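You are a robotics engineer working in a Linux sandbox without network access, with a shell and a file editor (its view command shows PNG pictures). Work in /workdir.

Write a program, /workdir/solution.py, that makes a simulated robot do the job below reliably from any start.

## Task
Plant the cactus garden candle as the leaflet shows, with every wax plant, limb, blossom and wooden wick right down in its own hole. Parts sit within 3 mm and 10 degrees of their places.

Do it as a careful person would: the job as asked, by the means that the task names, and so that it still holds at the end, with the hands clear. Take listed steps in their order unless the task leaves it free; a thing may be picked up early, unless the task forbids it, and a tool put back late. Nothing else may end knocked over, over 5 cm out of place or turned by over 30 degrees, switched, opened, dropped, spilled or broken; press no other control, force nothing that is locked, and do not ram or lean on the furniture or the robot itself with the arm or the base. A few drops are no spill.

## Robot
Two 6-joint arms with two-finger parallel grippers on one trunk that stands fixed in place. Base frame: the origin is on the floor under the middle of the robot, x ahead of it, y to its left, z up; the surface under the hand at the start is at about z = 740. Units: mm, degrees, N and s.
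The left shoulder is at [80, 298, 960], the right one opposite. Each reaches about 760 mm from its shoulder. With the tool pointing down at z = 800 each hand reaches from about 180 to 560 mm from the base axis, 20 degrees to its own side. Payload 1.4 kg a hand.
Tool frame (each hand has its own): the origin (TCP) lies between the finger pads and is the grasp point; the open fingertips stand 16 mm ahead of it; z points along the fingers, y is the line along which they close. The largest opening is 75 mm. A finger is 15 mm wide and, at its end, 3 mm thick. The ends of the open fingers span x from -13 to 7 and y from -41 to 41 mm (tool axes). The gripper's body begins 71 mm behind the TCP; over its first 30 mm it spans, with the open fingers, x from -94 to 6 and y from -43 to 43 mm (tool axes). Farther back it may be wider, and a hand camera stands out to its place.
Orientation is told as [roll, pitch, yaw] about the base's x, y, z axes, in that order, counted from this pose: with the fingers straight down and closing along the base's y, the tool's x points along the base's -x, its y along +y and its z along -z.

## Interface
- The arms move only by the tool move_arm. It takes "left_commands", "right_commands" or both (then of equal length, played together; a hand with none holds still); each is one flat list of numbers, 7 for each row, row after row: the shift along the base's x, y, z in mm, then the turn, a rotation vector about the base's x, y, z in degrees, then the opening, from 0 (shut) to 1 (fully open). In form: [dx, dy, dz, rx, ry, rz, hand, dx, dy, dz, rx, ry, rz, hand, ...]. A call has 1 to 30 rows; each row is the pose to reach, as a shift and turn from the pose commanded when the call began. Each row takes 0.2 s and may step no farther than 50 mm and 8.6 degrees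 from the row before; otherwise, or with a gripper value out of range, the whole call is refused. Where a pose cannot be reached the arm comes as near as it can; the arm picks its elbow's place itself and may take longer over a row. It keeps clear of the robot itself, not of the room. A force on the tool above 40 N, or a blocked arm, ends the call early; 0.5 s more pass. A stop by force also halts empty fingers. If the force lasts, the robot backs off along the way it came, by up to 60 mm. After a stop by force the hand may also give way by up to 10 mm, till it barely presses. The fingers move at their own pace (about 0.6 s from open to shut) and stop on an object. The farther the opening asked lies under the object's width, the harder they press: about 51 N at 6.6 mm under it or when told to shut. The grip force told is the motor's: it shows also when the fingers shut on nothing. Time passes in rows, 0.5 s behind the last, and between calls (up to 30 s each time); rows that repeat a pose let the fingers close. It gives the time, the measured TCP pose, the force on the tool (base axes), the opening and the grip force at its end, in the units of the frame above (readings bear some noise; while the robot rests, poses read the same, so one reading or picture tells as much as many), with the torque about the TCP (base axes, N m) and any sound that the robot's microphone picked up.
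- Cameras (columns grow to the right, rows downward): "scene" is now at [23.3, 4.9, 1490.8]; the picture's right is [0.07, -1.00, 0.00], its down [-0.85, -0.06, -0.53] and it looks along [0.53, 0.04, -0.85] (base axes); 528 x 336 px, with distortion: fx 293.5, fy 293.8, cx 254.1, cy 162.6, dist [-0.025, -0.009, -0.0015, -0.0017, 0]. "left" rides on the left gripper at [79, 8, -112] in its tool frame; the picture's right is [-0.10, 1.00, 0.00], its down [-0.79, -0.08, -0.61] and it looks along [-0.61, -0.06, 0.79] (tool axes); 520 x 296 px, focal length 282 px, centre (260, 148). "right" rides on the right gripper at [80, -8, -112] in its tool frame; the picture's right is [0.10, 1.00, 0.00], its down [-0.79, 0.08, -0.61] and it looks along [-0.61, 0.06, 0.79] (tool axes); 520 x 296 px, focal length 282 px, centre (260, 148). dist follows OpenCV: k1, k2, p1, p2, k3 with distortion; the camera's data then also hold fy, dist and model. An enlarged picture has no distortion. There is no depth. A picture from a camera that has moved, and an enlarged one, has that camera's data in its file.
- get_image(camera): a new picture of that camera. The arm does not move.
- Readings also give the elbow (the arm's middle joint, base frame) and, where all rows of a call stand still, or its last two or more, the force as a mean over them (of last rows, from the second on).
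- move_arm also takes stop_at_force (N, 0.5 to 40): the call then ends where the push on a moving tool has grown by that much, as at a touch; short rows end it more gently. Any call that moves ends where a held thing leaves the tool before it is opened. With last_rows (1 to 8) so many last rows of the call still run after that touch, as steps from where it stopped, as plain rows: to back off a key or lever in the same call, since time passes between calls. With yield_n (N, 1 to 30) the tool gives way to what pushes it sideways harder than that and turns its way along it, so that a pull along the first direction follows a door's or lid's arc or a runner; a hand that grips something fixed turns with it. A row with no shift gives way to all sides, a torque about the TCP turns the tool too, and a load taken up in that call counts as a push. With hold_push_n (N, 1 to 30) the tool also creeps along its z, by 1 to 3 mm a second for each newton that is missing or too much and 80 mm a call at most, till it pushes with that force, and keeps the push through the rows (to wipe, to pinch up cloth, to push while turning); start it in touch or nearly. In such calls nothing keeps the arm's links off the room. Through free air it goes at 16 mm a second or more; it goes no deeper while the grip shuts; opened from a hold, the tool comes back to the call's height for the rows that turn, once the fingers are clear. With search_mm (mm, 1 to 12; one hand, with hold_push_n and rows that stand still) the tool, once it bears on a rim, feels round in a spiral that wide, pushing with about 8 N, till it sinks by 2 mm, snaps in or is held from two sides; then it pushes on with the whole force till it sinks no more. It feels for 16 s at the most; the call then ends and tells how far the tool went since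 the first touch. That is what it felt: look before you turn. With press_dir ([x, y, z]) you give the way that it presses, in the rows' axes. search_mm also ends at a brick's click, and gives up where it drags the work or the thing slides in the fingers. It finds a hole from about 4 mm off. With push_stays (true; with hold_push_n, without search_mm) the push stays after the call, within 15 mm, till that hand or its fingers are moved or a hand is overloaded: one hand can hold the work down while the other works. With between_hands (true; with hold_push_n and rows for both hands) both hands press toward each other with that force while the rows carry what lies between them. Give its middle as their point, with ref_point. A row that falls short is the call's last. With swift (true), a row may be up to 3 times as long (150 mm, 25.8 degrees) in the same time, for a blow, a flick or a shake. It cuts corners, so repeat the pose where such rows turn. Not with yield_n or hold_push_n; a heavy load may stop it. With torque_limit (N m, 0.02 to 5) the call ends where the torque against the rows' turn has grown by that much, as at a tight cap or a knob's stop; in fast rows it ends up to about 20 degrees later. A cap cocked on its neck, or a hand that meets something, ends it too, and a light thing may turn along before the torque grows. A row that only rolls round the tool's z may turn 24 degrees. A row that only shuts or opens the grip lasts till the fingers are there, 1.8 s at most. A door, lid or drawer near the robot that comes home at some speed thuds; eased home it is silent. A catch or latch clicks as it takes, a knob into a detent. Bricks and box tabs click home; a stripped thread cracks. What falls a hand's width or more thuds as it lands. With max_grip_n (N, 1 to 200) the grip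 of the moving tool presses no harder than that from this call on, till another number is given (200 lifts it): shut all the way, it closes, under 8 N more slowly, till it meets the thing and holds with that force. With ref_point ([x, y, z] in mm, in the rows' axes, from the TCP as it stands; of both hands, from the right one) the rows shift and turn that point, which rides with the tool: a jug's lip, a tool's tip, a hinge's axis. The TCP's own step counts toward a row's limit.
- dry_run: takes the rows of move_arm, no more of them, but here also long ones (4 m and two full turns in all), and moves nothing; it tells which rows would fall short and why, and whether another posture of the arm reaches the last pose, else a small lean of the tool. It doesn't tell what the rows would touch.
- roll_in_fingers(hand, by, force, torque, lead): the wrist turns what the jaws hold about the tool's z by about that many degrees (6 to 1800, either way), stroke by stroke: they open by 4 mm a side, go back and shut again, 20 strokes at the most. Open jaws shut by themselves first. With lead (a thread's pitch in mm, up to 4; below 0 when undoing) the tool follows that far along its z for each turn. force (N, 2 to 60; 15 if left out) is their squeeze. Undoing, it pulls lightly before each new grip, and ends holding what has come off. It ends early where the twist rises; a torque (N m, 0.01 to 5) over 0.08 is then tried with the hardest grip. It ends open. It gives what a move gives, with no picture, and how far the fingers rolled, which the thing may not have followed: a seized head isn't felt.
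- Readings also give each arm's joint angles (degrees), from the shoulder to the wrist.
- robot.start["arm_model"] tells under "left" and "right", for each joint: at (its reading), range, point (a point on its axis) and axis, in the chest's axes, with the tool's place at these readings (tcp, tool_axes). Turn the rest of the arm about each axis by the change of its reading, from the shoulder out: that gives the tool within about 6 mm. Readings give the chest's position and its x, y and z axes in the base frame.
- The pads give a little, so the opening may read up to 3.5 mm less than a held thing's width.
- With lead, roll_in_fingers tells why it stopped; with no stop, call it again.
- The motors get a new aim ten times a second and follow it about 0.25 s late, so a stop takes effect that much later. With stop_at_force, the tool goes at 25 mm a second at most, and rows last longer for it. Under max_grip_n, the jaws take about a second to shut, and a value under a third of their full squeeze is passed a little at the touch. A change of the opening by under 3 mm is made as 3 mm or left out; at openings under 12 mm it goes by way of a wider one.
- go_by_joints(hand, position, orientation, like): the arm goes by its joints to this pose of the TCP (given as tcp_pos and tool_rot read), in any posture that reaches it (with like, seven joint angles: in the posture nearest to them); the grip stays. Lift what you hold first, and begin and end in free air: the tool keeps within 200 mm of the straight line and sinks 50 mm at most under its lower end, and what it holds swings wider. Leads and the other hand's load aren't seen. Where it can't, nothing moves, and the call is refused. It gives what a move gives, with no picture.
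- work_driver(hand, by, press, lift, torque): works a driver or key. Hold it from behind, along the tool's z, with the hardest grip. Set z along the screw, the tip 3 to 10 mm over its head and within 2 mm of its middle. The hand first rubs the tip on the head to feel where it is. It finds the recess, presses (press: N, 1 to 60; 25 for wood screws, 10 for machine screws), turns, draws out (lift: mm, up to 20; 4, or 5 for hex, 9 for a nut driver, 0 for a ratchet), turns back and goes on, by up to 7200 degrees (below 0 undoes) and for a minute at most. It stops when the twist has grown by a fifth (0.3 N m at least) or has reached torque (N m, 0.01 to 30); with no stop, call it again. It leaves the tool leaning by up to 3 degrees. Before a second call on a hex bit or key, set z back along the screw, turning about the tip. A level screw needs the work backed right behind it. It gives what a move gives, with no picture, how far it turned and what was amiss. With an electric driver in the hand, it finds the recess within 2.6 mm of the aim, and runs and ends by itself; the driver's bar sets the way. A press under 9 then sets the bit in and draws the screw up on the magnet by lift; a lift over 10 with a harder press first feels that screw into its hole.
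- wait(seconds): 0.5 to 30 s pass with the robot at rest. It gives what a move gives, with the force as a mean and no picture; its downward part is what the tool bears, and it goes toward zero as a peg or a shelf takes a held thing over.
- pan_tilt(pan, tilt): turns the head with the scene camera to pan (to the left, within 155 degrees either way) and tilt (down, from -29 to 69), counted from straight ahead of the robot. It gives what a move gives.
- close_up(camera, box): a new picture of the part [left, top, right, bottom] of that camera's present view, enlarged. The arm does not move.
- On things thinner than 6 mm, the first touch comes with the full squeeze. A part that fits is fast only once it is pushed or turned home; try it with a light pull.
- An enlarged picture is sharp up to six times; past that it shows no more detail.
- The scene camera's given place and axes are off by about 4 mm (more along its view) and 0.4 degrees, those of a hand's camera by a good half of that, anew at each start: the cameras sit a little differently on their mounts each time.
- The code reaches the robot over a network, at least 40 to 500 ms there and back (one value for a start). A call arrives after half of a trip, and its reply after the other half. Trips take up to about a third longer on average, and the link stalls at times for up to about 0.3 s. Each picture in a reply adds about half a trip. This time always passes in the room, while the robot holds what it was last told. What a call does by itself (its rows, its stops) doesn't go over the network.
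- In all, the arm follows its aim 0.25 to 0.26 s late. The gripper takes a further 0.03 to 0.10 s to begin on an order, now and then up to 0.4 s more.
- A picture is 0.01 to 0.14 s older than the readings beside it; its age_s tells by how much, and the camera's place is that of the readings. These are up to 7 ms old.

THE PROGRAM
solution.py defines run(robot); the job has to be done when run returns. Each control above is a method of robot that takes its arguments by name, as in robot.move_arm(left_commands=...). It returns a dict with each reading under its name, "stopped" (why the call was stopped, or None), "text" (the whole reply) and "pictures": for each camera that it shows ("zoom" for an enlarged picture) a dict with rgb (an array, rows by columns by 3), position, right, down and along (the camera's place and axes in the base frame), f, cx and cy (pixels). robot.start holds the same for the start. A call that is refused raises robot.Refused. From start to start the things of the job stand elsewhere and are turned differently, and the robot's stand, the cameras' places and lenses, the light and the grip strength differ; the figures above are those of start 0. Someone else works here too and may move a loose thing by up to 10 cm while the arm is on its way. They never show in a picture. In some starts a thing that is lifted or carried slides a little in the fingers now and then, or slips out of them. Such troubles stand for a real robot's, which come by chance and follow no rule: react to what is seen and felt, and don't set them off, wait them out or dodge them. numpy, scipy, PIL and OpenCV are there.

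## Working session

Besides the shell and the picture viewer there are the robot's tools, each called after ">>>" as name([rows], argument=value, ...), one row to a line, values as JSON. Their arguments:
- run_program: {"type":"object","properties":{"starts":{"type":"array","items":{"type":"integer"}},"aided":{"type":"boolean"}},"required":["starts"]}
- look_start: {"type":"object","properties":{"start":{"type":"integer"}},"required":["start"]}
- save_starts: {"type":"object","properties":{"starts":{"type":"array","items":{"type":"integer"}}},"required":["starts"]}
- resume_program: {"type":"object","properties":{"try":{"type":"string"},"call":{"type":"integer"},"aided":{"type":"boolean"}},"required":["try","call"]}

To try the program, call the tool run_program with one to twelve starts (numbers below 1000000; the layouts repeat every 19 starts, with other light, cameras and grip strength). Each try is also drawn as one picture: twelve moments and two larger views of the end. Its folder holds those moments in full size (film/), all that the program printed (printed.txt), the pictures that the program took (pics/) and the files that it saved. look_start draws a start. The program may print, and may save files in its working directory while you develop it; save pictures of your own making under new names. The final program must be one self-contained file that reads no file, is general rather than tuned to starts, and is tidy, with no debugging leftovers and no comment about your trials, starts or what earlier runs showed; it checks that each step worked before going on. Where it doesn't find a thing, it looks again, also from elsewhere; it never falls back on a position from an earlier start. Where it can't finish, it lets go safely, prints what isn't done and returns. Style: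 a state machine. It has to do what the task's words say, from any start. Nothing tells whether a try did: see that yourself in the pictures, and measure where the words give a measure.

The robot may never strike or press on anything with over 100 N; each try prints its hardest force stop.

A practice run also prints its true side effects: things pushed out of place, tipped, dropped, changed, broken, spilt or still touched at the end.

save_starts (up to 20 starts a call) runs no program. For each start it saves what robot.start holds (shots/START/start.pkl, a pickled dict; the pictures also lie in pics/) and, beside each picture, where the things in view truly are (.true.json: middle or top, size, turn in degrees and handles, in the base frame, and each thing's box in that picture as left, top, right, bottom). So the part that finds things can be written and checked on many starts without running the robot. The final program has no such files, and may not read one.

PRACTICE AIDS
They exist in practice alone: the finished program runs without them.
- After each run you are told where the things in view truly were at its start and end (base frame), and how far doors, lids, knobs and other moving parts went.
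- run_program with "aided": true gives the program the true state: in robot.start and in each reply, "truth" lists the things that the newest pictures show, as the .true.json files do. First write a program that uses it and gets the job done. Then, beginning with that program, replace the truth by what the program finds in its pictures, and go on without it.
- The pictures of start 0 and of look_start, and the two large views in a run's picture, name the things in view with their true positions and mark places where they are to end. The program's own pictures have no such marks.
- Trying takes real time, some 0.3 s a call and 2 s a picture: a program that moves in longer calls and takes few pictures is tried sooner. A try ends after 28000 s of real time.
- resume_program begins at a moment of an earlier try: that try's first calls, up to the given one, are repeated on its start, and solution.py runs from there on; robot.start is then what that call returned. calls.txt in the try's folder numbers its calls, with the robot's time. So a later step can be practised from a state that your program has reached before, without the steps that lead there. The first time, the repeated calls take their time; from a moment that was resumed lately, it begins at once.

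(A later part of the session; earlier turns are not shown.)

View /workdir/runs/038_start58/film.png

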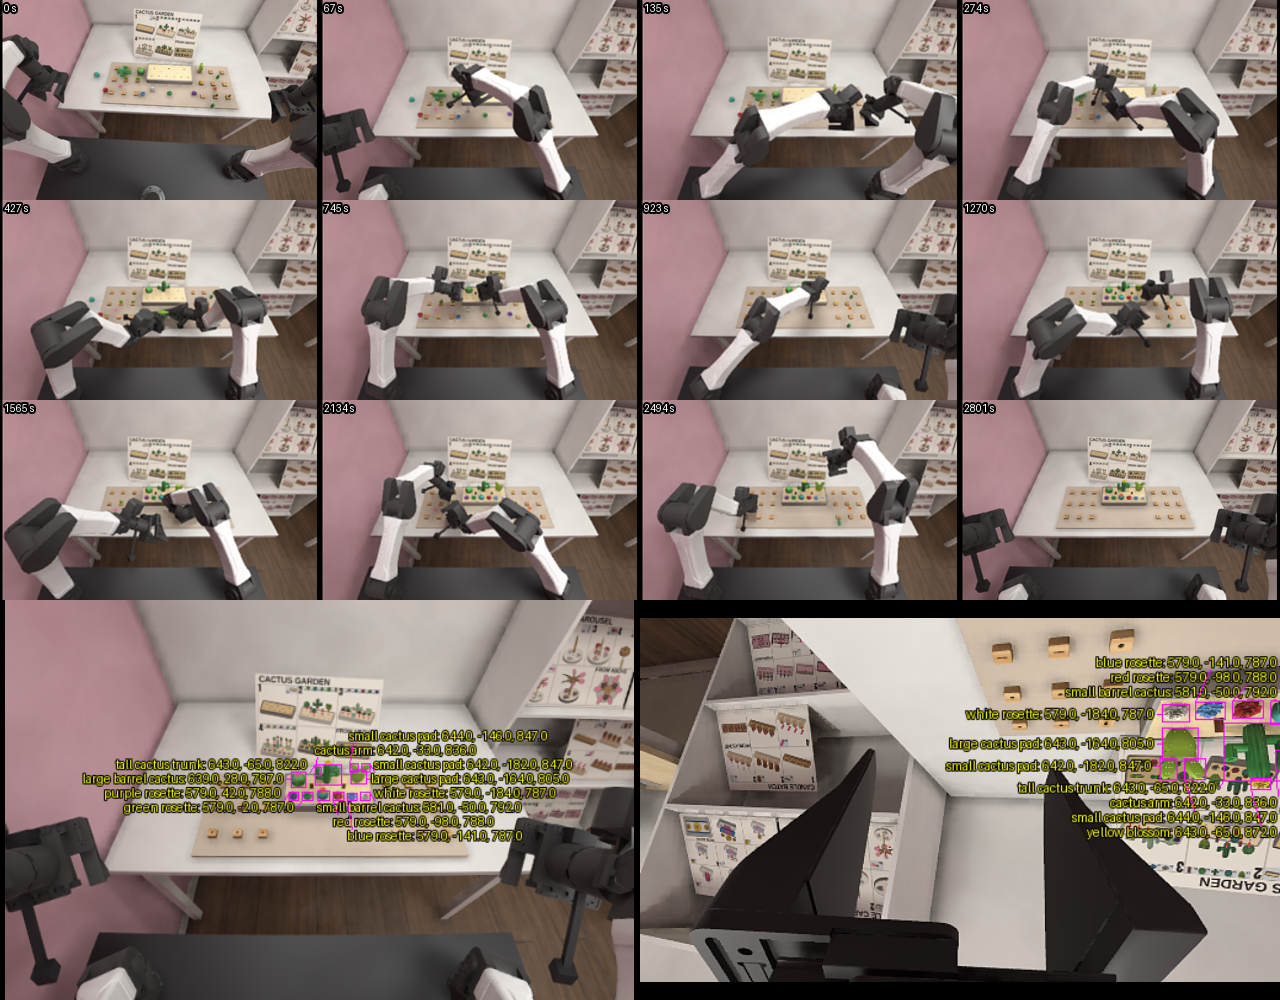

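```bash
cd /workdir && cat src/30_view.py; cat src/20_board.py; grep -h "holes" runs/038_start*/trace.txt | awk '{print $2,$4}' | sort -k2 -n | tail -20; sed -n 1298,1312p runs/038_start58/calls.txt; ls runs/038_start58/pics | head -5;  ls runs/038_start58/pics | wc -l
```

```text
# ----------------------------------------------------------------- pictures
# Each colour runs from its chroma in plain light to that in light thrown back by wood and wax.
COLOURS = {"blue": (-0.35 + 0.32j, -0.17 + 0.1j), "purple": (0.38 + 0.62j, 0.6 + 0.45j),
           "pink": (0.72 + 0.4j, 0.95 + 0.3j), "red": (1.0 + 0.03j, 1.4 - 0.1j), "brown": (0.55 - 0.46j, 0.75 - 0.62j),
           "orange": (0.62 - 1.0j, 0.95 - 1.3j), "yellow": (0.16 - 1.1j, 0.4 - 1.7j),
           "lime": (-0.13 - 0.82j, 0.03 - 1.15j), "green": (-0.72 - 0.58j, -0.3 - 0.75j),
           "teal": (-0.72 - 0.05j, -0.45 - 0.25j), "plain": (0j, 0.33 - 0.47j)}
BOARD_CHROMA = 0.08 - 0.11j


def off_colour(chroma, colour):
    a, b = COLOURS[colour]
    along = (chroma - a) / (b - a)
    return abs(b - a) * np.abs(along - np.clip(along.real, 0, 1))


def alike(a, b):
    """Whether two colours may be taken for each other."""
    return a == b or {a, b} in ({"green", "lime"}, {"green", "teal"}, {"lime", "yellow"}, {"pink", "red"},
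                                {"pink", "purple"}, {"orange", "brown"}, {"teal", "blue"})


def colour_cast(views):
    """The cast of a camera, from how it shows the board."""
    X = np.array([(x, y, BOARD) for x in range(-200, -70, 10) for y in range(-390, 400, 10)])
    chroma = np.concatenate([view.chroma[tuple(view.project(X[view.shows(X, 2)]).astype(int).T[::-1])] + view.cast
                             for view in views]) - BOARD_CHROMA
    chroma = chroma[np.abs(chroma) < 0.16]
    return complex(np.median(chroma.real), np.median(chroma.imag)) if len(chroma) > 50 else 0j


def given_pose(picture):
    u, _, vt = np.linalg.svd(np.array([picture["right"], picture["down"], picture["along"]]).T)
    return frame(u @ vt, picture["position"])


class View:
    """A picture with the place of its camera."""

    def __init__(self, picture, pose, cast=0j):
        self.rgb, self.f, self.cast = np.asarray(picture["rgb"]), picture["f"], cast
        self.centre = np.array([picture["cx"], picture["cy"]], float)
        self.size = np.array(self.rgb.shape[1::-1])
        self.given, self.pose, self.slack = given_pose(picture), pose, 1.0
        self.hand, self.robot = None, []

    @cached_property
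    def chroma(self):
        """Colour apart from brightness: red over green as the real part, blue over green as the imaginary one."""
        logs = np.log(cv2.GaussianBlur(self.rgb.astype(np.float32), (0, 0), 0.8) + 4)
        return (logs[..., 0] - logs[..., 1] + 1j * (logs[..., 2] - logs[..., 1]) - self.cast).astype(np.complex64)

    @cached_property
    def nearest(self):
        """How far each pixel's chroma lies from the nearest colour of a part."""
        return np.min([off_colour(self.chroma, colour) for colour in COLOURS if colour != "plain"], axis=0)

    @cached_property
    def plain(self):
        return off_colour(self.chroma, "plain")

    @property
    def eye(self):
        return self.pose[:3, 3]

    def project(self, X, pose=None):
        Y = apply(inverse(self.pose if pose is None else pose), X)
        return self.centre + self.f * Y[..., :2] / np.maximum(Y[..., 2:], 1)

    def rays(self, uv):
        d = (np.asarray(uv, float) - self.centre) / self.f
        return unit(np.concatenate([d, np.ones_like(d[..., :1])], -1)) @ self.pose[:3, :3].T

    def ground(self, uv, z):
        d = self.rays(uv)
        return self.eye + d * (z - self.eye[2]) / d[..., 2:]

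    def scale(self, X):
        """Pixels to the millimetre at these places."""
        return self.f / np.maximum((X - self.eye) @ self.pose[:3, 2], 1)

    def mend(self, miss, slack):
        """Takes in that things appear some millimetres from where they were expected in the picture."""
        way = -self.pose[:3, :2] @ miss
        self.pose, self.slack = shifted(self.pose, way), max(slack, 0.3)
        if self.hand and self.hand.wide and apart(self.hand.wide.given, self.given)[0] < 1:
            self.hand.mend(way, self.slack)
        self.robot = [(solid, shifted(pose, way)) for solid, pose in self.robot]

    def shows(self, X, border=0):
        uv = self.project(X)
        return ((uv > border) & (uv < self.size - border)).all(-1) & (self.scale(X) < self.f / 30)


def dark_spots(rgb, size):
    """Column, row and area of the dark spots up to that size on even ground."""
    grey = cv2.GaussianBlur(rgb[..., :2].mean(2).astype(np.float32), (0, 0), 0.6)
    ground = cv2.morphologyEx(grey, cv2.MORPH_CLOSE, np.ones((size, size)))
    dark = 1 - grey / (ground + 1)
    labels, _ = ndimage.label((dark > 0.22) & (ground > 50))
    spots = []
    for label, (rows, cols) in enumerate(ndimage.find_objects(labels), 1):
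        window = np.s_[max(rows.start - 3, 0):rows.stop + 3, max(cols.start - 3, 0):cols.stop + 3]
        spot = (labels[window] == label).astype(np.uint8)
        extent = (rows.stop - rows.start, cols.stop - cols.start)
        if spot.shape != (extent[0] + 6, extent[1] + 6) or max(extent) > 2.5 * size or spot.sum() < 4:
            continue
        near = cv2.dilate(spot, np.ones((3, 3))) > 0
        ring = grey[window][(cv2.dilate(spot, np.ones((5, 5))) > 0) & ~near]
        peak = dark[window][near].max()
        if peak > 0.3 and ring.min() > 0.72 * np.median(ring):
            weight = np.clip(dark[window] / peak - 0.3, 0, 0.4) * near / 0.4
            row, col = ndimage.center_of_mass(weight)
            spots.append((cols.start - 2.5 + col, rows.start - 2.5 + row, weight.sum()))
    return np.array(spots).reshape(-1, 3)


def dark_mouths(view, holes, sizes):
    """Middles and areas in pixels of the dark parts of chamfered holes, and the sine of the view's slope."""
    sight = unit(holes - view.eye)
    sine = np.maximum(-sight[:, 2], 0.05)
    away = unit(sight * [1, 1, 0])
    hidden = CHAMFER * np.maximum(np.sqrt(1 - sine ** 2) / sine - 1, 0)
    share = np.maximum(1 - hidden * (np.abs(away[:, :2]) / sizes).max(1), 0.01)
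    area = sizes.prod(1) * np.where(sizes[:, 0] == sizes[:, 1], np.pi / 4, 1) * share * sine
    slant = sight @ view.pose[:3, 2]
    return holes + away * hidden[:, None] / 2 - [0, 0, CHAMFER], area * view.scale(holes) ** 2 / np.maximum(slant, 0.3), sine


def lay_holes(holes, pairs, points):
    """Lays a pattern of holes on some points, by some pairs of its holes; gives how many lie well, and its frame."""
    spots, holes = points @ [1, 1j, 0], holes @ [1, 1j, 0]
    tree, best = cKDTree(points[:, :2]), (0, np.eye(4))
    for a, b in pairs:
        factors = (spots[:, None] - spots) / (holes[a] - holes[b])
        for i, j in np.argwhere(np.abs(np.abs(factors) - 1) < 0.05):
            laid = (np.append(holes, 0) - holes[a]) * factors[i, j] + spots[i]
            misses = tree.query(np.c_[laid.real, laid.imag][:-1])[0]
            score = np.maximum(1 - (misses / 4) ** 2, 0).sum()
            if score > best[0]:
                best = score, frame(axis_turn(2, np.angle(factors[i, j], deg=True)), [laid[-1].real, laid[-1].imag, 0])
    return best


class Calibration:
    """Learns a camera's errors from the holes of the trough and the stands.

    model(reading, x) gives the camera's frames for rows x of errors. These have
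    a lasting part of about `spread`, and a part of about `play` that differs
    from picture to picture.
    """

    def __init__(self, model, spread, play):
        self.model, self.spread, self.play = model, np.array(spread, float), np.array(play, float)
        self.prior = np.zeros(len(spread))
        self.errors, self.doubt = self.prior.copy(), np.diag(self.spread ** 2)
        self.sightings = []

    def linearise(self, reading, view, X):
        steps = np.vstack([np.zeros(len(self.errors)), 0.01 * np.eye(len(self.errors))])
        uv = view.project(X, self.model(reading, self.errors + steps))
        return uv[0], np.moveaxis(uv[1:] - uv[0], 0, -1) / 0.01

    def match(self, reading, view, free):
        """Pairs the free holes with dark spots, by the largest set of pairs that agree."""
        X, areas, sine = dark_mouths(view, MARKS, MARK_SIZES)
        seen = free & view.shows(X, -25) & (sine > 0.22) & (areas > 3)
        if not seen.any():
            return X[:0], X[:0, :2]
        X, areas = X[seen], areas[seen]
        spots = dark_spots(view.rgb, int(np.clip(9 * view.scale(X).max(), 11, 61)) | 1)
        uv, J = self.linearise(reading, view, X)
        fits = (spots[:, 2] > 0.5 * areas[:, None]) & (spots[:, 2] < 1.5 * areas[:, None] + 12)
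        noise = (0.4 + 0.5 * np.sqrt(self.doubt[0, 0])) ** 2 * np.eye(2)

        def misfits(x, doubt):
            S = np.linalg.inv(J @ doubt @ J.transpose(0, 2, 1) + noise)
            miss = spots[:, :2] - (uv + J @ x)[:, None]
            return miss, S, np.where(fits, np.einsum("nmi,nij,nmj->nm", miss, S, miss), np.inf)

        def grow(i, j):
            x, doubt, pairs, cost = 0 * self.errors, self.doubt + np.diag(self.play ** 2), {}, 0
            while True:
                miss, S, misfit = misfits(x, doubt)
                if pairs:
                    misfit[list(pairs)] = misfit[:, list(pairs.values())] = np.inf
                    i, j = np.unravel_index(misfit.argmin(), misfit.shape)
                if misfit[i, j] > 14:
                    return len(pairs) - cost / 20, pairs
                gain = doubt @ J[i].T @ S[i]
                x, doubt, cost = x + gain @ miss[i, j], doubt - gain @ J[i] @ doubt, cost + misfit[i, j]
                pairs[i] = j

        first = misfits(0 * self.errors, self.doubt + np.diag(self.play ** 2))[2]
        seeds = sorted(map(tuple, np.argwhere(first < 14)), key=lambda pair: first[pair])
        best, tried = (0, {}), set()
        for seed in seeds[:40]:
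            if seed not in tried:
                grown = grow(*seed)
                tried |= set(grown[1].items())
                best = max(best, grown, key=lambda found: found[0])
        return X[list(best[1])], spots[list(best[1].values()), :2]

    def weigh(self, reading, view, X, seen):
        """Slopes and misses of one picture, and the weights that allow for its play."""
        uv, J = self.linearise(reading, view, X)
        J, miss = J.reshape(-1, len(self.errors)), (seen - uv).ravel()
        noise = np.repeat(0.15 ** 2 + (0.08 * view.scale(X)) ** 2, 2)
        play = J * self.play ** 2 @ J.T
        left = noise * np.linalg.solve(play + J @ self.doubt @ J.T + np.diag(noise), miss)
        return J, miss, np.linalg.inv(play + np.diag(noise + left ** 2))

    def learn(self, reading, view, free):
        """Takes in a picture; gives the errors at that picture and the number of holes found."""
        X, seen = self.match(reading, view, free)
        if len(X) < (2 if len(self.sightings) > 4 else 7):
            return self.errors, 0
        if len(X) > 3:
            self.sightings = self.sightings[:12] + self.sightings[12:][-24:] + [(reading, view, X, seen)]
            for _ in range(4 if len(self.sightings) < 8 else 1):
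                H, g = np.diag(self.spread ** -2.0), (self.prior - self.errors) / self.spread ** 2
                for J, miss, W in [self.weigh(*sighting) for sighting in self.sightings]:
                    H, g = H + J.T @ W @ J, g + J.T @ W @ miss
                self.doubt = np.linalg.inv(H)
                self.errors = self.errors + self.doubt @ g
        J, miss, W = self.weigh(reading, view, X, seen)
        return self.errors + self.play ** 2 * (J.T @ W @ miss), len(X)


# --------------------------------------------------------------- the board
# Places are told in the board's frame: x and y from the middle of the trough,
# x toward the leaflet, and z from the floor.
TABLE, BOARD, STAND_TOP, WAX, RIM = 740.0, 749.0, 763.0, 783.0, 785.0
CHAMFER = 0.8
ROUND, WIDE_SLOT, SHORT_SLOT, THIN_SLOT = (5.6, 5.6), (5.0, 12.0), (4.0, 8.0), (2.6, 12.6)
TROUGH_HOLES = {
    "large barrel": (26, 98, ROUND), "trunk": (30, 5, WIDE_SLOT), "large pad": (30, -94, WIDE_SLOT),
    "left wick": (2, 55, THIN_SLOT), "right wick": (2, -48, THIN_SLOT),
    "purple rosette": (-34, 112, ROUND), "green rosette": (-34, 68, ROUND), "small barrel": (-32, 20, ROUND),
    "red rosette": (-34, -28, ROUND), "blue rosette": (-34, -71, ROUND), "white rosette": (-34, -114, ROUND)}
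STANDS = np.array([(x, side * y, STAND_TOP) for x in (40, -55, -150) for y in (200, 275, 350) for side in (1, -1)])
SLOTTED_STANDS = {(40, 275): (WIDE_SLOT, 0), (40, -200): (WIDE_SLOT, 0), (-55, 200): (SHORT_SLOT, -90),
                  (-55, 275): (SHORT_SLOT, -90), (-150, -275): (THIN_SLOT, -90), (-150, -350): (THIN_SLOT, -90)}
ROUND_STANDS = np.array([stand for stand in STANDS if tuple(stand[:2]) not in SLOTTED_STANDS])
MARKS = np.vstack([[(x, y, WAX) for x, y, _ in TROUGH_HOLES.values()], ROUND_STANDS])
MARK_SIZES = np.array([size for _, _, size in TROUGH_HOLES.values()] + [ROUND] * len(ROUND_STANDS))
HOLES = ([((x, y, WAX), size, -90) for x, y, size in TROUGH_HOLES.values()]
         + [(stand, *SLOTTED_STANDS.get(tuple(stand[:2]), (ROUND, 0))) for stand in STANDS])
12.0 0.3
11.7 0.4
12.0 0.4
12.0 0.4
12.0 0.4
12.0 0.4
12.0 0.4
12.0 0.5
10.6 18.1
11.0 18.1
11.0 531.0
11.0 555.2
11.0 560.5
11.0 565.3
11.0 575.4
10.9 576.5
11.0 610.0
9.9 610.2
10.9 616.0
10.9 619.2
1298 1582.1 s get_image
1299 1582.2 s close_up
1300 1582.5 s dry_run
1301 1586.5 s move_arm
1302 1586.6 s dry_run
1303 1591.2 s move_arm
1304 1592.2 s move_arm
1305 1592.3 s close_up
1306 1592.4 s close_up
1307 1592.5 s close_up
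1308 1592.9 s dry_run
1309 1594.9 s move_arm
1310 1595.0 s dry_run
1311 1600.4 s move_arm
1312 1600.5 s get_image
000_left.json
000_left.png
000_right.json
000_right.png
000_scene.json
2272
```

```bash
cd /workdir && grep -h "FAR" runs/03[678]_start*/trace.txt | wc -l; for r in runs/03[78]_start*; do awk -v R=${r##*/} '/^[a-z_]+ @/{st=$1} /FAR/{print R,st,$0}' $r/trace.txt; done | cut -c1-175 | grep -v "release.*blossom" | grep -v "inspect.*blossom"
```

```text
126
037_start0 check_hold    refit#1 green trunk True FAR agree 0.42 clash 0.08 spill 0.00 moved [-0.4 -0.2 -2.2] [ 2.1 -5.2 -0.1] l(0.4)[-0.1  0. ] r(1.0)[-0.4 -0.5]
037_start0 line_up    refit#29 lime small pad True FAR agree 0.24 clash 0.01 spill 0.00 moved [-1.6 -5.2  2.8] [-7.9 -2.8 -0.4] l(0.4)[-0.2 -0.2] r(0.3)[-0. -0.] r(0.3)[-0.2  
037_start1 release    refit#39 lime small pad True FAR agree 0.55 clash 0.00 spill 0.00 moved [ 1.4 -1.6  0.3] [0.8 0.2 3.5] l(0.3)[ 0.  -0.1] r(1.0)[-1.3 -0.1]
037_start10 check_hold    refit#32 lime small pad True FAR agree 0.34 clash 0.00 spill 0.00 moved [ 3.   2.7 -5. ] [ 9.3 -2.3 -1.8] l(1.0)[0.2 1.2] r(0.3)[ 0.1 -0.1]
037_start14 check_hold    refit#1 green trunk True FAR agree 0.34 clash 0.00 spill 0.00 moved [ 1.9 -0.2 -3.2] [-3.1 -4.9 -5.4] l(0.4)[ 0. -0.] s(1.0)[ 0.2 -0.2]
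037_start14 check_hold    refit#22 lime small pad True FAR agree 0.41 clash 0.01 spill 0.00 moved [-8.   3.8 -1.8] [ 8.9 -0.5 -1.5] l(1.0)[-0.1  0. ]
037_start14 line_up    refit#25 lime small pad True FAR agree 0.59 clash 0.00 spill 0.00 moved [ 6.9 -0.1 -0.4] [3.2 5.3 0.2] l(0.3)[-0.  -0.4] r(0.3)[-0.   0.1] r(0.3)[-0.1  
037_start14 inspect    refit#44 lime large pad True FAR agree 0.47 clash 0.00 spill 0.02 moved [ 2.7  0.4 -3.6] [-10.4  -1.   -0.8] l(0.3)[-0.1  0. ] r(0.3)[-0.2 -0.2]
037_start16 check_hold    refit#22 lime small pad True FAR agree 0.27 clash 0.00 spill 0.00 moved [ 2.9  3.5 -1.4] [11.1 -8.3  1.2] l(0.4)[-0. -0.]
037_start16 pick    refit#28 lime small pad True FAR agree 0.88 clash 0.00 spill 0.00 moved [ 2.2 -0.3  0.7] [-0.  -0.6  0. ] r(2.0)[0. 1.]
037_start3 check_hold    refit#12 lime large pad True FAR agree 0.36 clash 0.00 spill 0.00 moved [ 1.6  2.2 -0.2] [-1.4  0.8 -2.6] l(1.0)[ 0.2 -0.5] r(0.4)[ 0.1 -0. ] s(1.0)[0
037_start3 line_up    refit#32 lime small pad True FAR agree 0.54 clash 0.00 spill 0.00 moved [-1.7 -0.1  0.6] [  1.6   1.8 -14.4] l(0.3)[0.2 0.1] r(0.3)[ 0.  -0.6] s(0.4)[0.2
037_start3 inspect    refit#39 lime large pad True FAR agree 0.50 clash 0.00 spill 0.01 moved [ 2.6  0.4 -4.6] [-13.   -1.4  -0.6] l(0.3)[-0. -0.] r(0.3)[-0.1 -0.1]
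037_start3 inspect    refit#40 lime large pad True FAR agree 0.67 clash 0.00 spill 0.00 moved [ 2.5 -0.7  0.3] [-0.1 -3.  -4.3] l(0.4)[-0.  -0.1] r(0.4)[-0.1 -0.2]
037_start6 check_hold    refit#23 lime small pad True FAR agree 0.42 clash 0.00 spill 0.00 moved [ 3.4 -0.5  1.2] [-2.5 -5.8  1.1] l(0.4)[0. 0.]
037_start6 line_up    refit#37 lime small pad True FAR agree 0.31 clash 0.00 spill 0.00 moved [-3.7 -5.9 -4.6] [-20.3   8.5   2.7] l(0.4)[-0.  -0.1] r(0.4)[-0.  0.] r(0.4)[-0.
037_start6 inspect    refit#44 lime large pad True FAR agree 0.70 clash 0.02 spill 0.00 moved [0.4 0.5 0.7] [3.8 1.2 5.1] l(0.3)[ 0. -0.]
037_start6 inspect    refit#46 lime small pad True FAR agree 0.07 clash 0.00 spill 0.00 moved [ 0.5  0.1 -0.6] [-0.7  3.   1.5] l(0.3)[ 0. -0.]
037_start8 check_hold    refit#1 green trunk True FAR agree 0.73 clash 0.00 spill 0.01 moved [ 1.4 -1.9 -0.6] [  3.9 -11.5  -0.1] r(0.4)[ 0. -0.]
037_start8 check_hold    refit#3 green trunk True FAR agree 0.45 clash 0.00 spill 0.00 moved [-3.1  4.2 -3.8] [1.  5.4 5.8] l(1.0)[0.6 0.8] r(0.4)[ 0.3 -0.3] s(1.0)[ 1.7 -0.4]
037_start8 inspect    refit#42 lime large pad True FAR agree 0.58 clash 0.00 spill 0.00 moved [ 1.9 -0.3 -0.6] [-4.1 -1.9 -2.7] r(0.3)[-0.1 -0.1]
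038_start58 pick    refit#31 teal small barrel True FAR agree 0.58 clash 0.00 spill 0.00 moved [-0.4 -0.1 -0.4] [-9.4  8.6 -1.9] l(2.0)[0.3 0.9] s(1.0)[ 0.1 -0. ]
038_start58 insert    refit#66 white pale rosette True FAR agree 0.12 clash 0.00 spill 0.00 moved [-9.5  3.7 -1.8] [ 0.1 -0.5  0.1] l(0.4)[0. 0.] r(1.0)[ 0.5 -0.1]
038_start58 insert    refit#79 green arm True FAR agree 0.14 clash 0.00 spill 0.00 moved [ 3.1 -0.  -6.8] [ 1.7 13.4  0.2] l(0.3)[ 0.  -0.1] r(1.0)[ 0.  -0.6]
038_start58 release    refit#90 green arm False FAR agree 0.00 clash 0.02 spill 0.00 moved [ -0.   -1.  -15.7] [26.6 -1.7 -1.6] l(0.5)[0. 0.] r(2.0)[ 2.1 -2.6]
038_start58 line_up    refit#99 green trunk False FAR agree 0.24 clash 0.28 spill 0.02 moved [1.9 1.  1.3] [-1.3  1.9 -9.3] l(2.0)[4.9 3.3] r(2.0)[3.2 3.1]
038_start58 release    refit#108 green arm False FAR agree 0.03 clash 0.47 spill 0.09 moved [-4.5 -1.8  2.9] [-6.2  6.  -3.4] l(0.7)[-0.2 -1.5] r(1.0)[1.8 0.9] s(1.0)[1.7 0.3]
038_start58 release    refit#109 green arm False FAR agree 0.10 clash 0.31 spill 0.14 moved [ -0.5  -0.6 -15.2] [  5.5   4.4 -10. ] l(2.0)[  5.7 -17.7] r(2.0)[-17.2  -1.6]
038_start58 check_hold    refit#111 lime small pad True FAR agree 0.57 clash 0.00 spill 0.00 moved [ 0.5 -3.6 -4. ] [-13.6  -2.9  -3.3] l(0.8)[ 0.1 -0.5] r(1.0)[0.1 0.4]
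038_start58 release    refit#133 lime small pad True FAR agree 0.59 clash 0.00 spill 0.00 moved [ 1.1 -2.  -0.5] [  1.5   3.2 -10.8] l(0.3)[-0.1 -0.1] r(1.0)[-1.6  1.6]
038_start60 check_hold    refit#34 teal small barrel True FAR agree 0.43 clash 0.03 spill 0.00 moved [-1.4  0.8 -0.5] [-5.   6.1  6.1] l(1.0)[-0.   0.1]
038_start60 hand_over    refit#35 teal small barrel True FAR agree 0.39 clash 0.00 spill 0.00 moved [ 3.6 -1.1 -3.5] [11.3  2.3  1.9] l(0.4)[ 0.1 -0.1] r(0.4)[-0.2  0.2] s(1.0
038_start60 check_hold    refit#36 teal small barrel True FAR agree 0.32 clash 0.00 spill 0.00 moved [-0.8  1.5  1.6] [ 6.6 12.9  1.9] l(0.4)[-0.1  0.1] r(0.4)[-0.  -0.1] s(1.
038_start60 release    refit#49 purple leafy rosette True FAR agree 0.89 clash 0.00 spill 0.00 moved [ 2.   0.2 -0.1] [-0.4 -2.1 -0.6] l(0.4)[ 0.1 -0.1] r(1.0)[-1.1 -0.1]
038_start60 check_hold    refit#66 white pale rosette True FAR agree 0.60 clash 0.00 spill 0.00 moved [0.8 1.2 1.1] [ 1.  -0.5 -0. ] r(1.0)[-0.   0.1]
038_start60 insert    refit#117 pink blossom False FAR agree 0.04 clash 0.01 spill 0.00 moved [ 4.9 -3.5  2.2] [ -5.6 -20.2   0.7] l(1.0)[-0.1  0.2]
038_start62 check_hold    refit#28 teal small barrel True FAR agree 0.44 clash 0.00 spill 0.00 moved [-0.7 -1.3 -1. ] [0.8 3.8 1.1] l(1.0)[-0.1 -0.1]
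038_start62 insert    refit#98 yellow blossom True FAR agree 0.07 clash 0.00 spill 0.00 moved [ 3.3 -0.5 -0. ] [ -4.1 -10.5  -0.6] l(1.0)[0. 0.]
038_start63 line_up    refit#109 lime large pad True FAR agree 0.52 clash 0.00 spill 0.00 moved [-0.3 -0.4 -0. ] [-1.  -3.6  9.3] l(2.0)[-0.2  2.2] r(0.5)[ 0.3 -0.1]
038_start63 line_up    refit#115 lime large pad True FAR agree 0.74 clash 0.00 spill 0.00 moved [-1.1 -0.1 -0.5] [ 0.3  4.2 -9.9] l(0.4)[-0.4  0.1] r(2.0)[1.5 2. ] s(1.0)[-0.2
038_start63 check_hold    refit#120 lime small pad True FAR agree 0.56 clash 0.00 spill 0.00 moved [1.8 0.3 1.6] [ 0.4 -0.   0.6] r(1.0)[-0.   0.1]
038_start63 insert    refit#131 yellow blossom False FAR agree 0.06 clash 0.02 spill 0.00 moved [6.2 0.2 1.8] [ -4.3 -23.5  -0.3] l(1.0)[0.1 0.1] r(0.5)[-0. -0.]
038_start63 insert    refit#132 yellow blossom True FAR agree 0.09 clash 0.02 spill 0.00 moved [ 6.1 -1.2  1.7] [ -3.9 -26.2  -1.7] l(1.0)[-0.   0.1] r(0.5)[-0. -0.]
038_start63 check_hold    refit#133 yellow blossom True FAR agree 0.31 clash 0.00 spill 0.00 moved [-5.5  1.4 -1.9] [ 2.8 25.3  0.7] l(1.0)[0.1 0. ] r(0.5)[0. 0.]
038_start63 insert    refit#138 yellow blossom True FAR agree 0.14 clash 0.02 spill 0.00 moved [ 2.5 -1.   1.9] [ -6.9 -22.6  -0.9] l(1.0)[0.  0.3] r(0.5)[ 0. -0.]
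038_start63 hand_over    refit#140 yellow blossom True FAR agree 0.26 clash 0.00 spill 0.00 moved [-2.4 -1.4  0.9] [ -2.5   0.3 -18. ] l(0.4)[ 0.1 -0. ] r(2.0)[-1.  -1.3] s(1.
038_start63 insert    refit#146 yellow blossom False FAR agree 0.05 clash 0.02 spill 0.00 moved [ 3.3 -0.5  1.4] [ -0.1 -17.8  -1. ] l(1.0)[0.  0.1] r(0.4)[0. 0.]
038_start65 pick    refit#43 green plump rosette True FAR agree 0.67 clash 0.00 spill 0.00 moved [ 2.4 -2.6 -0.2] [-3.1 -5.   3.7] l(2.0)[-0.3  0.9]
038_start65 insert    refit#55 red rose True FAR agree 0.24 clash 0.00 spill 0.00 moved [-1.1  0.3  0.3] [-1.3  5.   0.4] r(0.4)[0. 0.]
038_start67 insert    refit#54 blue plump rosette True FAR agree 0.12 clash 0.00 spill 0.00 moved [-1.   0.   0.4] [ 2.7  5.9 -0.5] l(1.0)[0.2 0.3] r(0.3)[ 0. -0.]
038_start67 check_hold    refit#95 yellow blossom True FAR agree 0.43 clash 0.00 spill 0.00 moved [0.1 0.3 0.6] [-1.7  3.3 -0.3] r(0.4)[0. 0.]
038_start67 line_up    refit#100 green trunk True FAR agree 0.75 clash 0.00 spill 0.00 moved [-0.3  0.  -0.7] [-0.2 -0.2  2.4] l(0.4)[-0.1 -0.1] r(2.0)[-1.1  0. ]
038_start67 insert    refit#111 pink blossom True FAR agree 0.09 clash 0.00 spill 0.00 moved [ 1.7 -4.   0.6] [ -5.2 -13.8   1. ] l(1.0)[-0.2 -0.1] r(0.3)[-0.  0.]
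038_start67 check_hold    refit#112 pink blossom True FAR agree 0.47 clash 0.00 spill 0.00 moved [-1.   3.6 -1. ] [ 5.9 12.9  0.2] l(1.0)[0.3 0.2] r(0.3)[ 0. -0.]
038_start67 insert    refit#116 pink blossom True FAR agree 0.12 clash 0.00 spill 0.00 moved [ 0.3 -5.   0.9] [ -7.2 -12.3   1. ] l(1.0)[-0.2  0. ] r(0.3)[-0. -0.]
038_start67 check_hold    refit#117 pink blossom True FAR agree 0.50 clash 0.00 spill 0.00 moved [-0.3  4.8 -1.4] [ 6.8 12.  -0.5] l(1.0)[0.3 0.3] r(0.3)[ 0. -0.]
038_start67 insert    refit#121 pink blossom True FAR agree 0.09 clash 0.00 spill 0.00 moved [-0.1 -4.7  1.2] [-4.2 -8.  -0.1] l(1.0)[-0.1  0.2] r(0.3)[ 0. -0.]
038_start67 inspect    refit#149 lime small pad True FAR agree 0.59 clash 0.00 spill 0.00 moved [-2.  -0.4  0.5] [ 9.4 -1.5 -2.2] l(0.3)[-0.2 -0.2] r(0.3)[-0.1  0. ]
038_start67 inspect    refit#150 lime small pad True FAR agree 0.58 clash 0.00 spill 0.01 moved [-2.2 -1.  -0.1] [ 9.8 -1.4 -1.3] l(0.5)[-0.4  0.2] r(2.0)[-1.  -0.3]
038_start69 pick    refit#10 green trunk True FAR agree 0.79 clash 0.00 spill 0.00 moved [ 4.8  4.6 -0.4] [ 1.  -1.4 -0.3] l(2.0)[ 0.9 -0.4]
038_start70 pick    refit#0 green large barrel False FAR agree 0.27 clash 0.19 spill 0.00 moved [-0.4  1.3 -2.7] [1.5 2.8 3.4] l(0.4)[ 0.1 -0.6] r(1.0)[0.1 2.7]
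038_start70 pick    refit#1 green large barrel False FAR agree 0.33 clash 0.13 spill 0.00 moved [-0.9  2.9 -4.7] [1.9 4.1 1.1] l(0.4)[ 0.  -0.3]
038_start70 pick    refit#2 green large barrel True FAR agree 0.43 clash 0.12 spill 0.00 moved [ 0.   1.8 -3.3] [0.6 1.4 1.2] l(0.4)[-0.2 -0.8] r(0.5)[-0.9  0.3]
038_start70 check_hold    refit#3 green large barrel False FAR agree 0.22 clash 0.07 spill 0.00 moved [-0.8  2.7 -0.7] [ 0.6 -2.5  0.7] l(0.4)[0.1 0.2] r(0.5)[0.3 0.2]
038_start70 check_hold    refit#4 green large barrel False FAR agree 0.20 clash 0.07 spill 0.00 moved [-0.6  2.5 -0.7] [ 2.6 -2.3  0.1] l(0.4)[0.2 0.2] r(0.5)[0.4 0.2]
038_start70 check_hold    refit#5 green large barrel False FAR agree 0.21 clash 0.07 spill 0.00 moved [-0.5  2.8 -0.7] [ 2.2 -2.1  0.3] l(0.4)[0.1 0.2] r(0.5)[0.3 0.2]
038_start70 check_hold    refit#6 green large barrel False FAR agree 0.21 clash 0.08 spill 0.00 moved [-0.5  2.8 -0.7] [ 2.4 -2.6  0.5] l(0.4)[0.1 0.2] r(0.5)[0.3 0.2]
038_start70 check_hold    refit#7 green large barrel False FAR agree 0.22 clash 0.07 spill 0.00 moved [-0.5  2.7 -0.6] [ 2.  -2.1  0.5] l(0.4)[0.1 0.2] r(0.5)[0.3 0.2]
038_start70 check_hold    refit#8 green large barrel False FAR agree 0.20 clash 0.07 spill 0.00 moved [-0.4  2.9 -0.5] [ 0.9 -2.8  0.2] l(0.4)[0.2 0.3] r(0.5)[0.4 0.1]
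038_start70 check_hold    refit#9 green large barrel True FAR agree 0.23 clash 0.05 spill 0.00 moved [-0.   2.   0.1] [ 3.3 -2.4 -0.2] l(0.4)[0.3 0.1] r(0.5)[0.4 0.4] s(1.0)[ 
038_start70 pick    refit#13 green trunk True FAR agree 0.54 clash 0.04 spill 0.00 moved [2.7 5.1 0.7] [-0.2  1.5  0. ] l(2.0)[ 0.6 -0.2]
038_start70 line_up    refit#26 lime large pad True FAR agree 0.59 clash 0.02 spill 0.00 moved [-0.  -0.2  0. ] [1.5 8.4 6.6] r(0.4)[ 0. -0.] l(0.5)[-0.1  0. ] l(0.5)[-0.1  0.
038_start70 line_up    refit#27 lime large pad True FAR agree 0.60 clash 0.00 spill 0.00 moved [ 1.2 -0.8  0. ] [-0.5 -7.  -9.5] l(0.4)[-0.1  0.2] r(0.4)[ 0.3 -0.4] l(0.4)[-0.
038_start70 line_up    refit#28 lime large pad True FAR agree 0.60 clash 0.00 spill 0.00 moved [0.2 0.2 0.3] [0.1 6.  8.5] l(0.3)[-0.1 -0. ] r(0.4)[-0.   0.2] l(0.3)[-0.  -0.1
038_start70 insert    refit#60 red rose True FAR agree 0.32 clash 0.00 spill 0.00 moved [-0.4 -0.5 -0.4] [-2.8  2.3  0.6] r(0.4)[-0. -0.]
038_start70 pick    refit#106 yellow blossom True FAR agree 0.83 clash 0.00 spill 0.00 moved [ 1.3 -0.7  0.6] [-1.7 -0.6  1. ] l(2.0)[0.4 1.1]
038_start70 insert    refit#126 pink blossom True FAR agree 0.09 clash 0.00 spill 0.00 moved [2.5 1.  0.5] [ -2.8 -11.2   0.2] l(1.0)[-0.1  0. ] s(1.0)[-0.2 -0.1]
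038_start70 inspect    refit#146 white pale rosette True FAR agree 0.80 clash 0.02 spill 0.03 moved [-0.2 -1.3  0.4] [-2.1  0.8 -0.2] l(0.8)[0. 1.] r(0.4)[0.2 0. ]
038_start72 check_hold    refit#11 green trunk True FAR agree 0.77 clash 0.00 spill 0.00 moved [-1.6 -2.9 -5.2] [ 7.1  5.5 -8.5] l(0.4)[-0. -0.] s(1.0)[-0.1  0.1]
038_start72 check_hold    refit#52 red rose True FAR agree 0.38 clash 0.00 spill 0.00 moved [ 0.6 -0.8  6.8] [ 8.8 -0.   0.8] r(0.4)[-0.   0.1]
038_start72 check_hold    refit#98 lime small pad True FAR agree 0.32 clash 0.00 spill 0.00 moved [-2.6 -0.9  6.1] [-1.6 -2.3 -2.7] l(0.7)[ 0.4 -1.8] r(0.4)[0.1 0.7]
038_start72 check_hold    refit#102 lime small pad True FAR agree 0.34 clash 0.00 spill 0.00 moved [ 4.  -6.9 -3.9] [-10.3   2.6  -0.5] l(0.3)[ 0.1 -0. ] r(2.0)[ 0.5 -0.5] s(1
038_start75 pick    refit#10 green trunk True FAR agree 0.74 clash 0.00 spill 0.00 moved [ 4.4  3.8 -0.3] [ 0.4 -1.4 -0.2] l(2.0)[ 0.8 -0.4]
038_start75 hand_over    refit#17 lime large pad True FAR agree 0.39 clash 0.00 spill 0.00 moved [0.6 7.1 0.6] [-0.2 -1.7  3.3] l(0.4)[-0.1  0. ] r(0.4)[-0.1 -0.1] s(1.0)[ 0.3
038_start75 release    refit#25 lime large pad True FAR agree 0.84 clash 0.00 spill 0.03 moved [ 0.9  0.1 -0.2] [-0.2  2.3 10.1] l(0.4)[ 0.  -0.1] r(1.0)[-0.1  0.4]
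038_start75 check_hold    refit#69 green arm True FAR agree 0.28 clash 0.00 spill 0.00 moved [ 0.5 -2.5  4.8] [-0.8  0.3  0.5] l(1.0)[-0.2  0. ] r(0.7)[-0.   0.2]
```

```bash
cd /workdir && ls runs/038_start58/pics | sed -n '1,3p;1300,1304p'; ls runs/038_start58/pics | grep png | awk -F_ '{print $1}' | tail -3; grep -c -E "get_image|close_up" runs/038_start58/calls.txt; awk '$1<=1307 && /get_image|close_up/' runs/038_start58/calls.txt | wc -l; export OMP_NUM_THREADS=1;  python3 tmp/f.py 038_start70 0 1 2 3 9; head -40 runs/038_start70/trace.txt | cut -c1-200
```

```text
000_left.json
000_left.png
000_right.json
2148_left.png
2149_zoom.json
2149_zoom.png
2150_right.json
2150_right.png
993
994
995
1133
631
get_ready @0 t0 cpu0 
   holes 11.0 shift 555.2
take_stock @83 t77 cpu2 
   holes 12.0 shift 0.2
   identify green [ 83. 277. 761.] [('green trunk', array([ 59.8, 245.6, 761.5]), array([0.61, 0.79, 0.  ]), np.float64(0.8))]
   identify green [-10. 191. 761.] [('green large barrel', array([ -5.1, 191. , 771.2]), array([-0.98, -0.16,  0.12]), np.float64(0.74))]
   identify green [-183.  -38.  761.] [('green plump rosette', array([-185. ,  -37.8,  757.1]), array([-0., -0.,  1.]), np.float64(1.03))]
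   identify green [-150. -240.  761.] [('green arm', array([-148.6, -228.6,  757.5]), array([-0.01, -1.  , -0.  ]), np.float64(0.96))]
   identify green [  52. -234.  761.] [('lime large pad', array([  40.4, -200. ,  763. ]), array([-0.01, -0.  ,  1.  ]), np.float64(0.83))]
   identify green [  52. -234.  761.] [('green arm', array([  43.5, -230.8,  757. ]), array([-0., -0.,  1.]), np.float64(0.96))]
   identify teal [ 97. 395. 761.] [('teal small barrel', array([ 89.7, 391. , 757. ]), array([ 0., -0.,  1.]), np.float64(0.84))]
   identify lime [-42. 277. 761.] [('lime small pad', array([-54.9, 275. , 763. ]), array([0.01, 0.  , 1.  ]), np.float64(1.02))]
   identify lime [-48. 202. 761.] [('lime small pad', array([-54.8, 200.1, 763.1]), array([-0.  , -0.01,  1.  ]), np.float64(0.88))]
   identify purple [ -74. -385.  761.] [('purple leafy rosette', array([ -76.8, -382.2,  757.1]), array([ 0., -0.,  1.]), np.float64(1.05))]
   identify red [-100.  138.  761.] [('red rose', array([-104.2,  136. ,  757.1]), array([0., 0., 1.]), np.float64(1.03))]
   identify blue [-190.  104.  761.] [('blue plump rosette', array([-191.3,  103.2,  757. ]), array([-0., -0.,  1.]), np.float64(0.81))]
   identify pink [-104.  300.  761.] [('pink blossom', array([-101.9,  301.2,  757. ]), array([ 0., -0.,  1.]), np.float64(1.02))]
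   identify yellow [-123. -132.  761.] [('yellow blossom', array([-123., -133.,  757.]), array([0., 0., 1.]), np.float64(1.02))]
   identify orange [-123. -294.  761.] [('orange blossom', array([-123.7, -293.8,  757. ]), array([0., 0., 1.]), np.float64(0.77))]
   identify white [-202. -267.  761.] [('white pale rosette', array([-199.8, -269. ,  757.1]), array([-0.,  0.,  1.]), np.float64(1.03))]
   identify brown [-150. -275.  773.] [('brown wick', array([-149.9, -275. ,  763. ]), array([-0.01,  0.  ,  1.  ]), np.float64(0.95))]
   identify brown [-150. -350.  773.] [('brown wick', array([-150., -350.,  763.]), array([0., 0., 1.]), np.float64(1.0))]
choose @244 t239 cpu61 
pick @244 t239 cpu61 green large barrel left cost 0.8 lean 42 w 50 at [ -5. 191. 771.] tilt 84
    l creep [-2.1 -0.1  0.6] gap  F [-3.3, 1.5, 0.9]
   refit#0 green large barrel False FAR agree 0.27 clash 0.19 spill 0.00 moved [-0.4  1.3 -2.7] [1.5 2.8 3.4] l(0.4)[ 0.1 -0.6] r(1.0)[0.1 2.7]
   TROUBLE it is not seen before the fingers
recover @252 t253 cpu62 
take_stock @253 t254 cpu62 
   holes 12.0 shift 0.1
   identify green [-21. 188. 773.] [('green large barrel', array([ -5.2, 191.1, 771.4]), array([-0.98, -0.17,  0.12]), np.float64(0.84))]
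choose @271 t274 cpu65 
pick @271 t274 cpu65 green large barrel left cost 1.7 lean 38 w 50 at [ -5. 191. 771.] tilt 83
    l creep [-0.2 -0.1 -0.1] gap  F [-1.6, -0.7, 1.0]
   refit#1 green large barrel False FAR agree 0.33 clash 0.13 spill 0.00 moved [-0.9  2.9 -4.7] [1.9 4.1 1.1] l(0.4)[ 0.  -0.3]
   TROUBLE it is not seen before the fingers
recover @280 t290 cpu65 
take_stock @281 t291 cpu65 
   holes 12.0 shift 0.1
   identify green [-21. 188. 773.] [('green large barrel', array([ -5.2, 191. , 771.3]), array([-0.98, -0.17,  0.12]), np.float64(0.85))]
```

View /workdir/tmp/o.png

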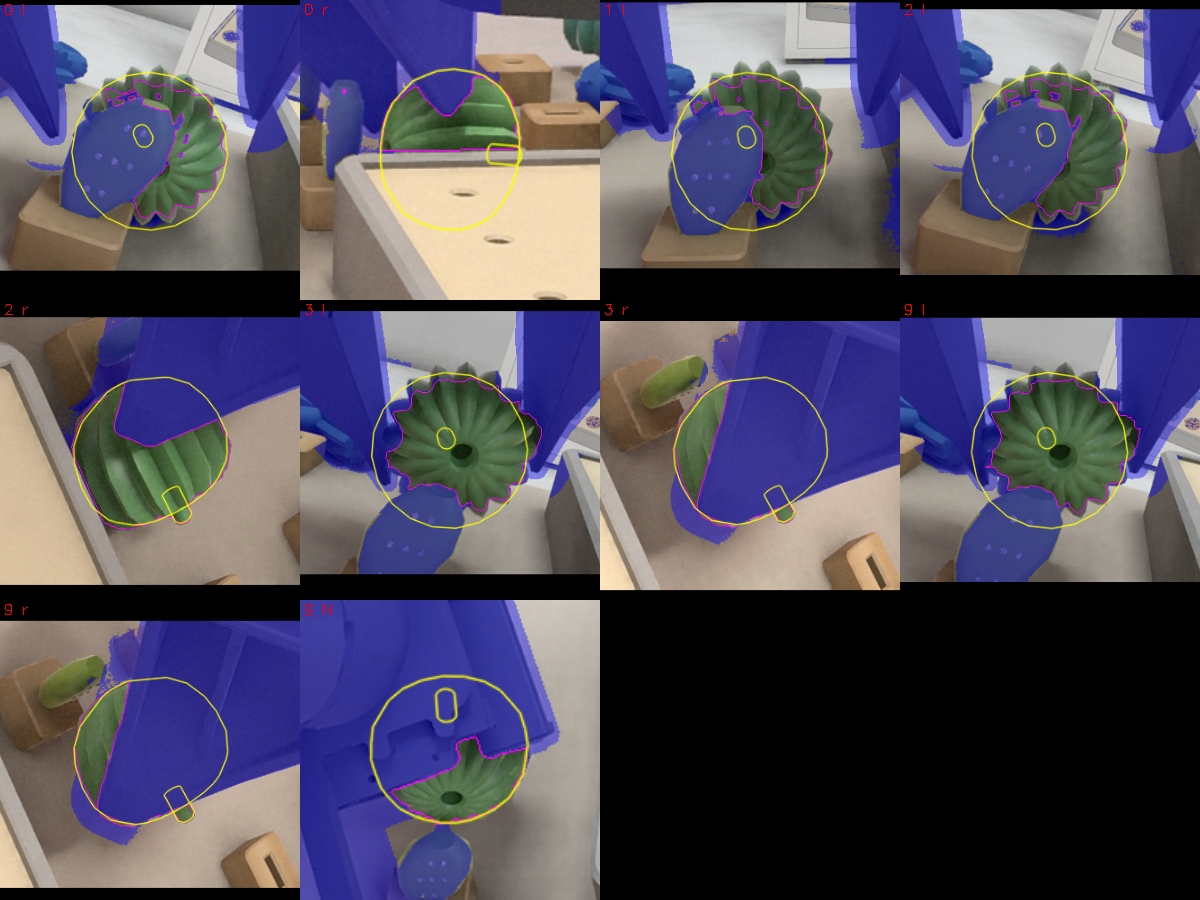

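```bash
cd /workdir && export OMP_NUM_THREADS=1;  python3 tmp/f.py 038_start58 78 79 81 84 87 88; cat src/25_shapes.py
```

```text
# --------------------------------------------------------------- the parts
# A part's frame has its origin on the top of its peg and z along its axis.
class Solid:
    """A convex body. Each corner may tell how far the true outline strays from it."""

    def __init__(self, points):
        points = np.asarray(points, float)
        hull = ConvexHull(points[:, :3])
        self.corners = points[hull.vertices, :3]
        self.stray = points[hull.vertices, 3] if points.shape[1] > 3 else np.zeros(len(hull.vertices))
        self.faces = points[hull.simplices, :3]
        self.planes = np.unique(hull.equations.round(4), axis=0)


def ring(z, rx, stray=0.2, ry=None, x=0.0):
    a = np.arange(20) * np.pi / 10
    return np.c_[x + rx * np.cos(a), (ry or rx) * np.sin(a), np.full(20, z), np.full(20, stray)]


def turned(*profile, x=0.0):
    """A round body from rows of height, radius and, if it is ragged, stray."""
    return Solid(np.vstack([ring(*row, x=x) for row in profile]))


def block(xs, ys, zs, stray=0.15):
    return Solid([(x, y, z, stray) for x in xs for y in ys for z in zs])


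def round_peg(stray=0.12):
    return turned((1, 3, stray), (-8, 3, stray), (-9, 2, stray))


def flat_peg(width, thickness):
    return Solid([(sx * (width / 2 - cut), sy * (thickness / 2 - cut), z, 0.15)
                  for sx in (-1, 1) for sy in (-1, 1) for z, cut in ((1, 0), (-8, 0), (-9, 1))])


def branch(x, z):
    across = np.vstack([ring(end, 7.3, 0.4) for end in (0, x)])[:, [2, 1, 0, 3]] + [0, 0, z - 17, 0]
    return [Solid(across), turned((z - 23, 6, 0.6), (z - 18, 8.5, 0.4), (z, 8.5, 0.3), x=x)]


def rosette(*head, stray=0.2):
    return [round_peg(stray), turned((0, 10.5, stray), (1.5, 13, stray), (3.5, 13, stray)),
            turned(*[(z, radius, 1) for z, radius in head])]


LEAVES = (4.5, 13.7), (7.5, 15.6), (12, 13.3), (17.5, 4.5)
SOLIDS = {
    "large barrel": [round_peg(), turned(*[(z, radius, 0.5) for z, radius in (
        (0, 17), (4, 21.7), (10, 24.4), (17, 24.7), (23, 23.6), (28, 21.3), (33, 16.3), (38, 5.5))])],
    "small barrel": [round_peg(), turned(*[(z, radius, 0.5) for z, radius in (
        (0, 12.8), (3, 16.4), (8, 18.3), (14, 18.6), (21, 16.2), (25, 11.5), (28, 5.5))])],
    "trunk": [flat_peg(12, 5), turned((0, 12.7, 0.4), (76, 12.7, 0.4), (82, 10.8, 0.4), (87, 6.5, 0.4)),
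              *branch(-32, 41), *branch(32, 53)],
    "large pad": [flat_peg(12, 5), Solid(np.vstack(
        [ring(z, rx, 0.6, ry) for z, rx, ry in ((0, 10, 5), (8, 16.5, 6.3), (18, 21.5, 7), (33, 24, 7))]
        + [ring(z, 6.8, 0.3, x=x) for z in (43, 52.6) for x in (-16, 16)]))],
    "small pad": [flat_peg(8, 4), Solid(np.vstack(
        [ring(z, rx, 0.3, ry, x) for z, rx, ry, x in ((0, 6, 3.6, 0), (7, 9.4, 4.6, 2), (16, 12.2, 5.2, 5.1),
                                                     (26, 10.6, 4.8, 7.8), (32.4, 4.4, 2.8, 9.8))]))],
    "wick": [block((-6, 6), (-1, 1), (-11, 23), 0.4)],
    "arm": [round_peg(), turned((0, 8.4, 0.3), (21, 8.5, 0.3), (27, 7.1, 0.3), (31, 3.8, 0.3))],
    "blossom": [round_peg(), turned((0, 7), (1.3, 9.3), (2.5, 9.3)),
                turned((3, 11, 0.8), (6, 10.5, 0.8), (11, 5.7, 0.8), (13, 2, 0.8))],
    "leafy rosette": rosette(*LEAVES),
    "pale rosette": rosette(*LEAVES, stray=3),
    "plump rosette": rosette((3, 14), (6, 15.4), (12, 11.4), (18, 4)),
    "rose": rosette((5, 13), (10, 15.4), (15, 11.9), (18, 5)),
}
# The radii of the smooth undersides of parts that are rough above.
SOLES = {"large barrel": 14, "small barrel": 10, "blossom": 8} | {kind: 11.5 for kind in SOLIDS if "rose" in kind}
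# The heights and radii of balls that come close to the ribbed parts.
BALLS = {"large barrel": (15.5, 23.5), "small barrel": (11.5, 17.7)}
MIDDLES = {kind: np.array([0, 0, max(solid.corners[:, 2].max() for solid in solids) / 2 - 3]) for kind, solids in SOLIDS.items()}
PEG_MIDDLE = np.array([0, 0, -5.0])
# In how many turns about its axis a part looks the same; a round one counts 36.
SYMMETRY = {kind: 36 for kind in SOLIDS} | {"trunk": 1, "small pad": 1, "large pad": 2, "wick": 2}
SPINS = {count: frame(axis_turn(2, np.arange(count) * 360 / count)) for count in (1, 2, 36)}
SIZES = {kind: np.linalg.norm(np.ptp(np.vstack([solid.corners for solid in solids]), axis=0)) for kind, solids in SOLIDS.items()}
PEGS = {kind: ROUND for kind in SOLIDS} | {"trunk": WIDE_SLOT, "large pad": WIDE_SLOT, "small pad": SHORT_SLOT, "wick": THIN_SLOT}
# The poses in which a part can sit in the trough or in a stand.
SEATS = {kind: np.array([frame(axis_turn(2, yaw + turn), at) for at, size, yaw in HOLES if size == PEGS[kind]
                         for turn in ((0, 180) if SYMMETRY[kind] == 1 else (0,))]) for kind in SOLIDS}


def attitudes(spins):
    """Turns of a part in steps of about 30 degrees, with so many degrees of spin about its axis."""
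    return [axis_turn(2, heading) @ axis_turn(1, tilt) @ axis_turn(2, spin)
            for tilt, headings in ((0, 1), (30, 8), (50, 12), (90, 16), (135, 10), (180, 1))
            for heading in np.arange(headings) * 360 / headings for spin in range(0, spins, 30)]


ATTITUDES = {1: attitudes(360), 2: attitudes(180), 36: attitudes(1)}


def unlike(kind, A, B):
    """Degrees between two turns of a part, as far as they can be told apart."""
    traces = np.einsum("ij,nji->n", A.T @ B, SPINS[SYMMETRY[kind]][:, :3, :3])
    cos = A[:, 2] @ B[:, 2] if SYMMETRY[kind] > 2 else (traces.max() - 1) / 2
    return np.degrees(np.arccos(np.clip(cos, -1, 1)))


def same_place(kind, A, B, distance, degrees):
    return np.linalg.norm(A[:3, 3] - B[:3, 3]) < distance and unlike(kind, A[:3, :3], B[:3, :3]) < degrees
```

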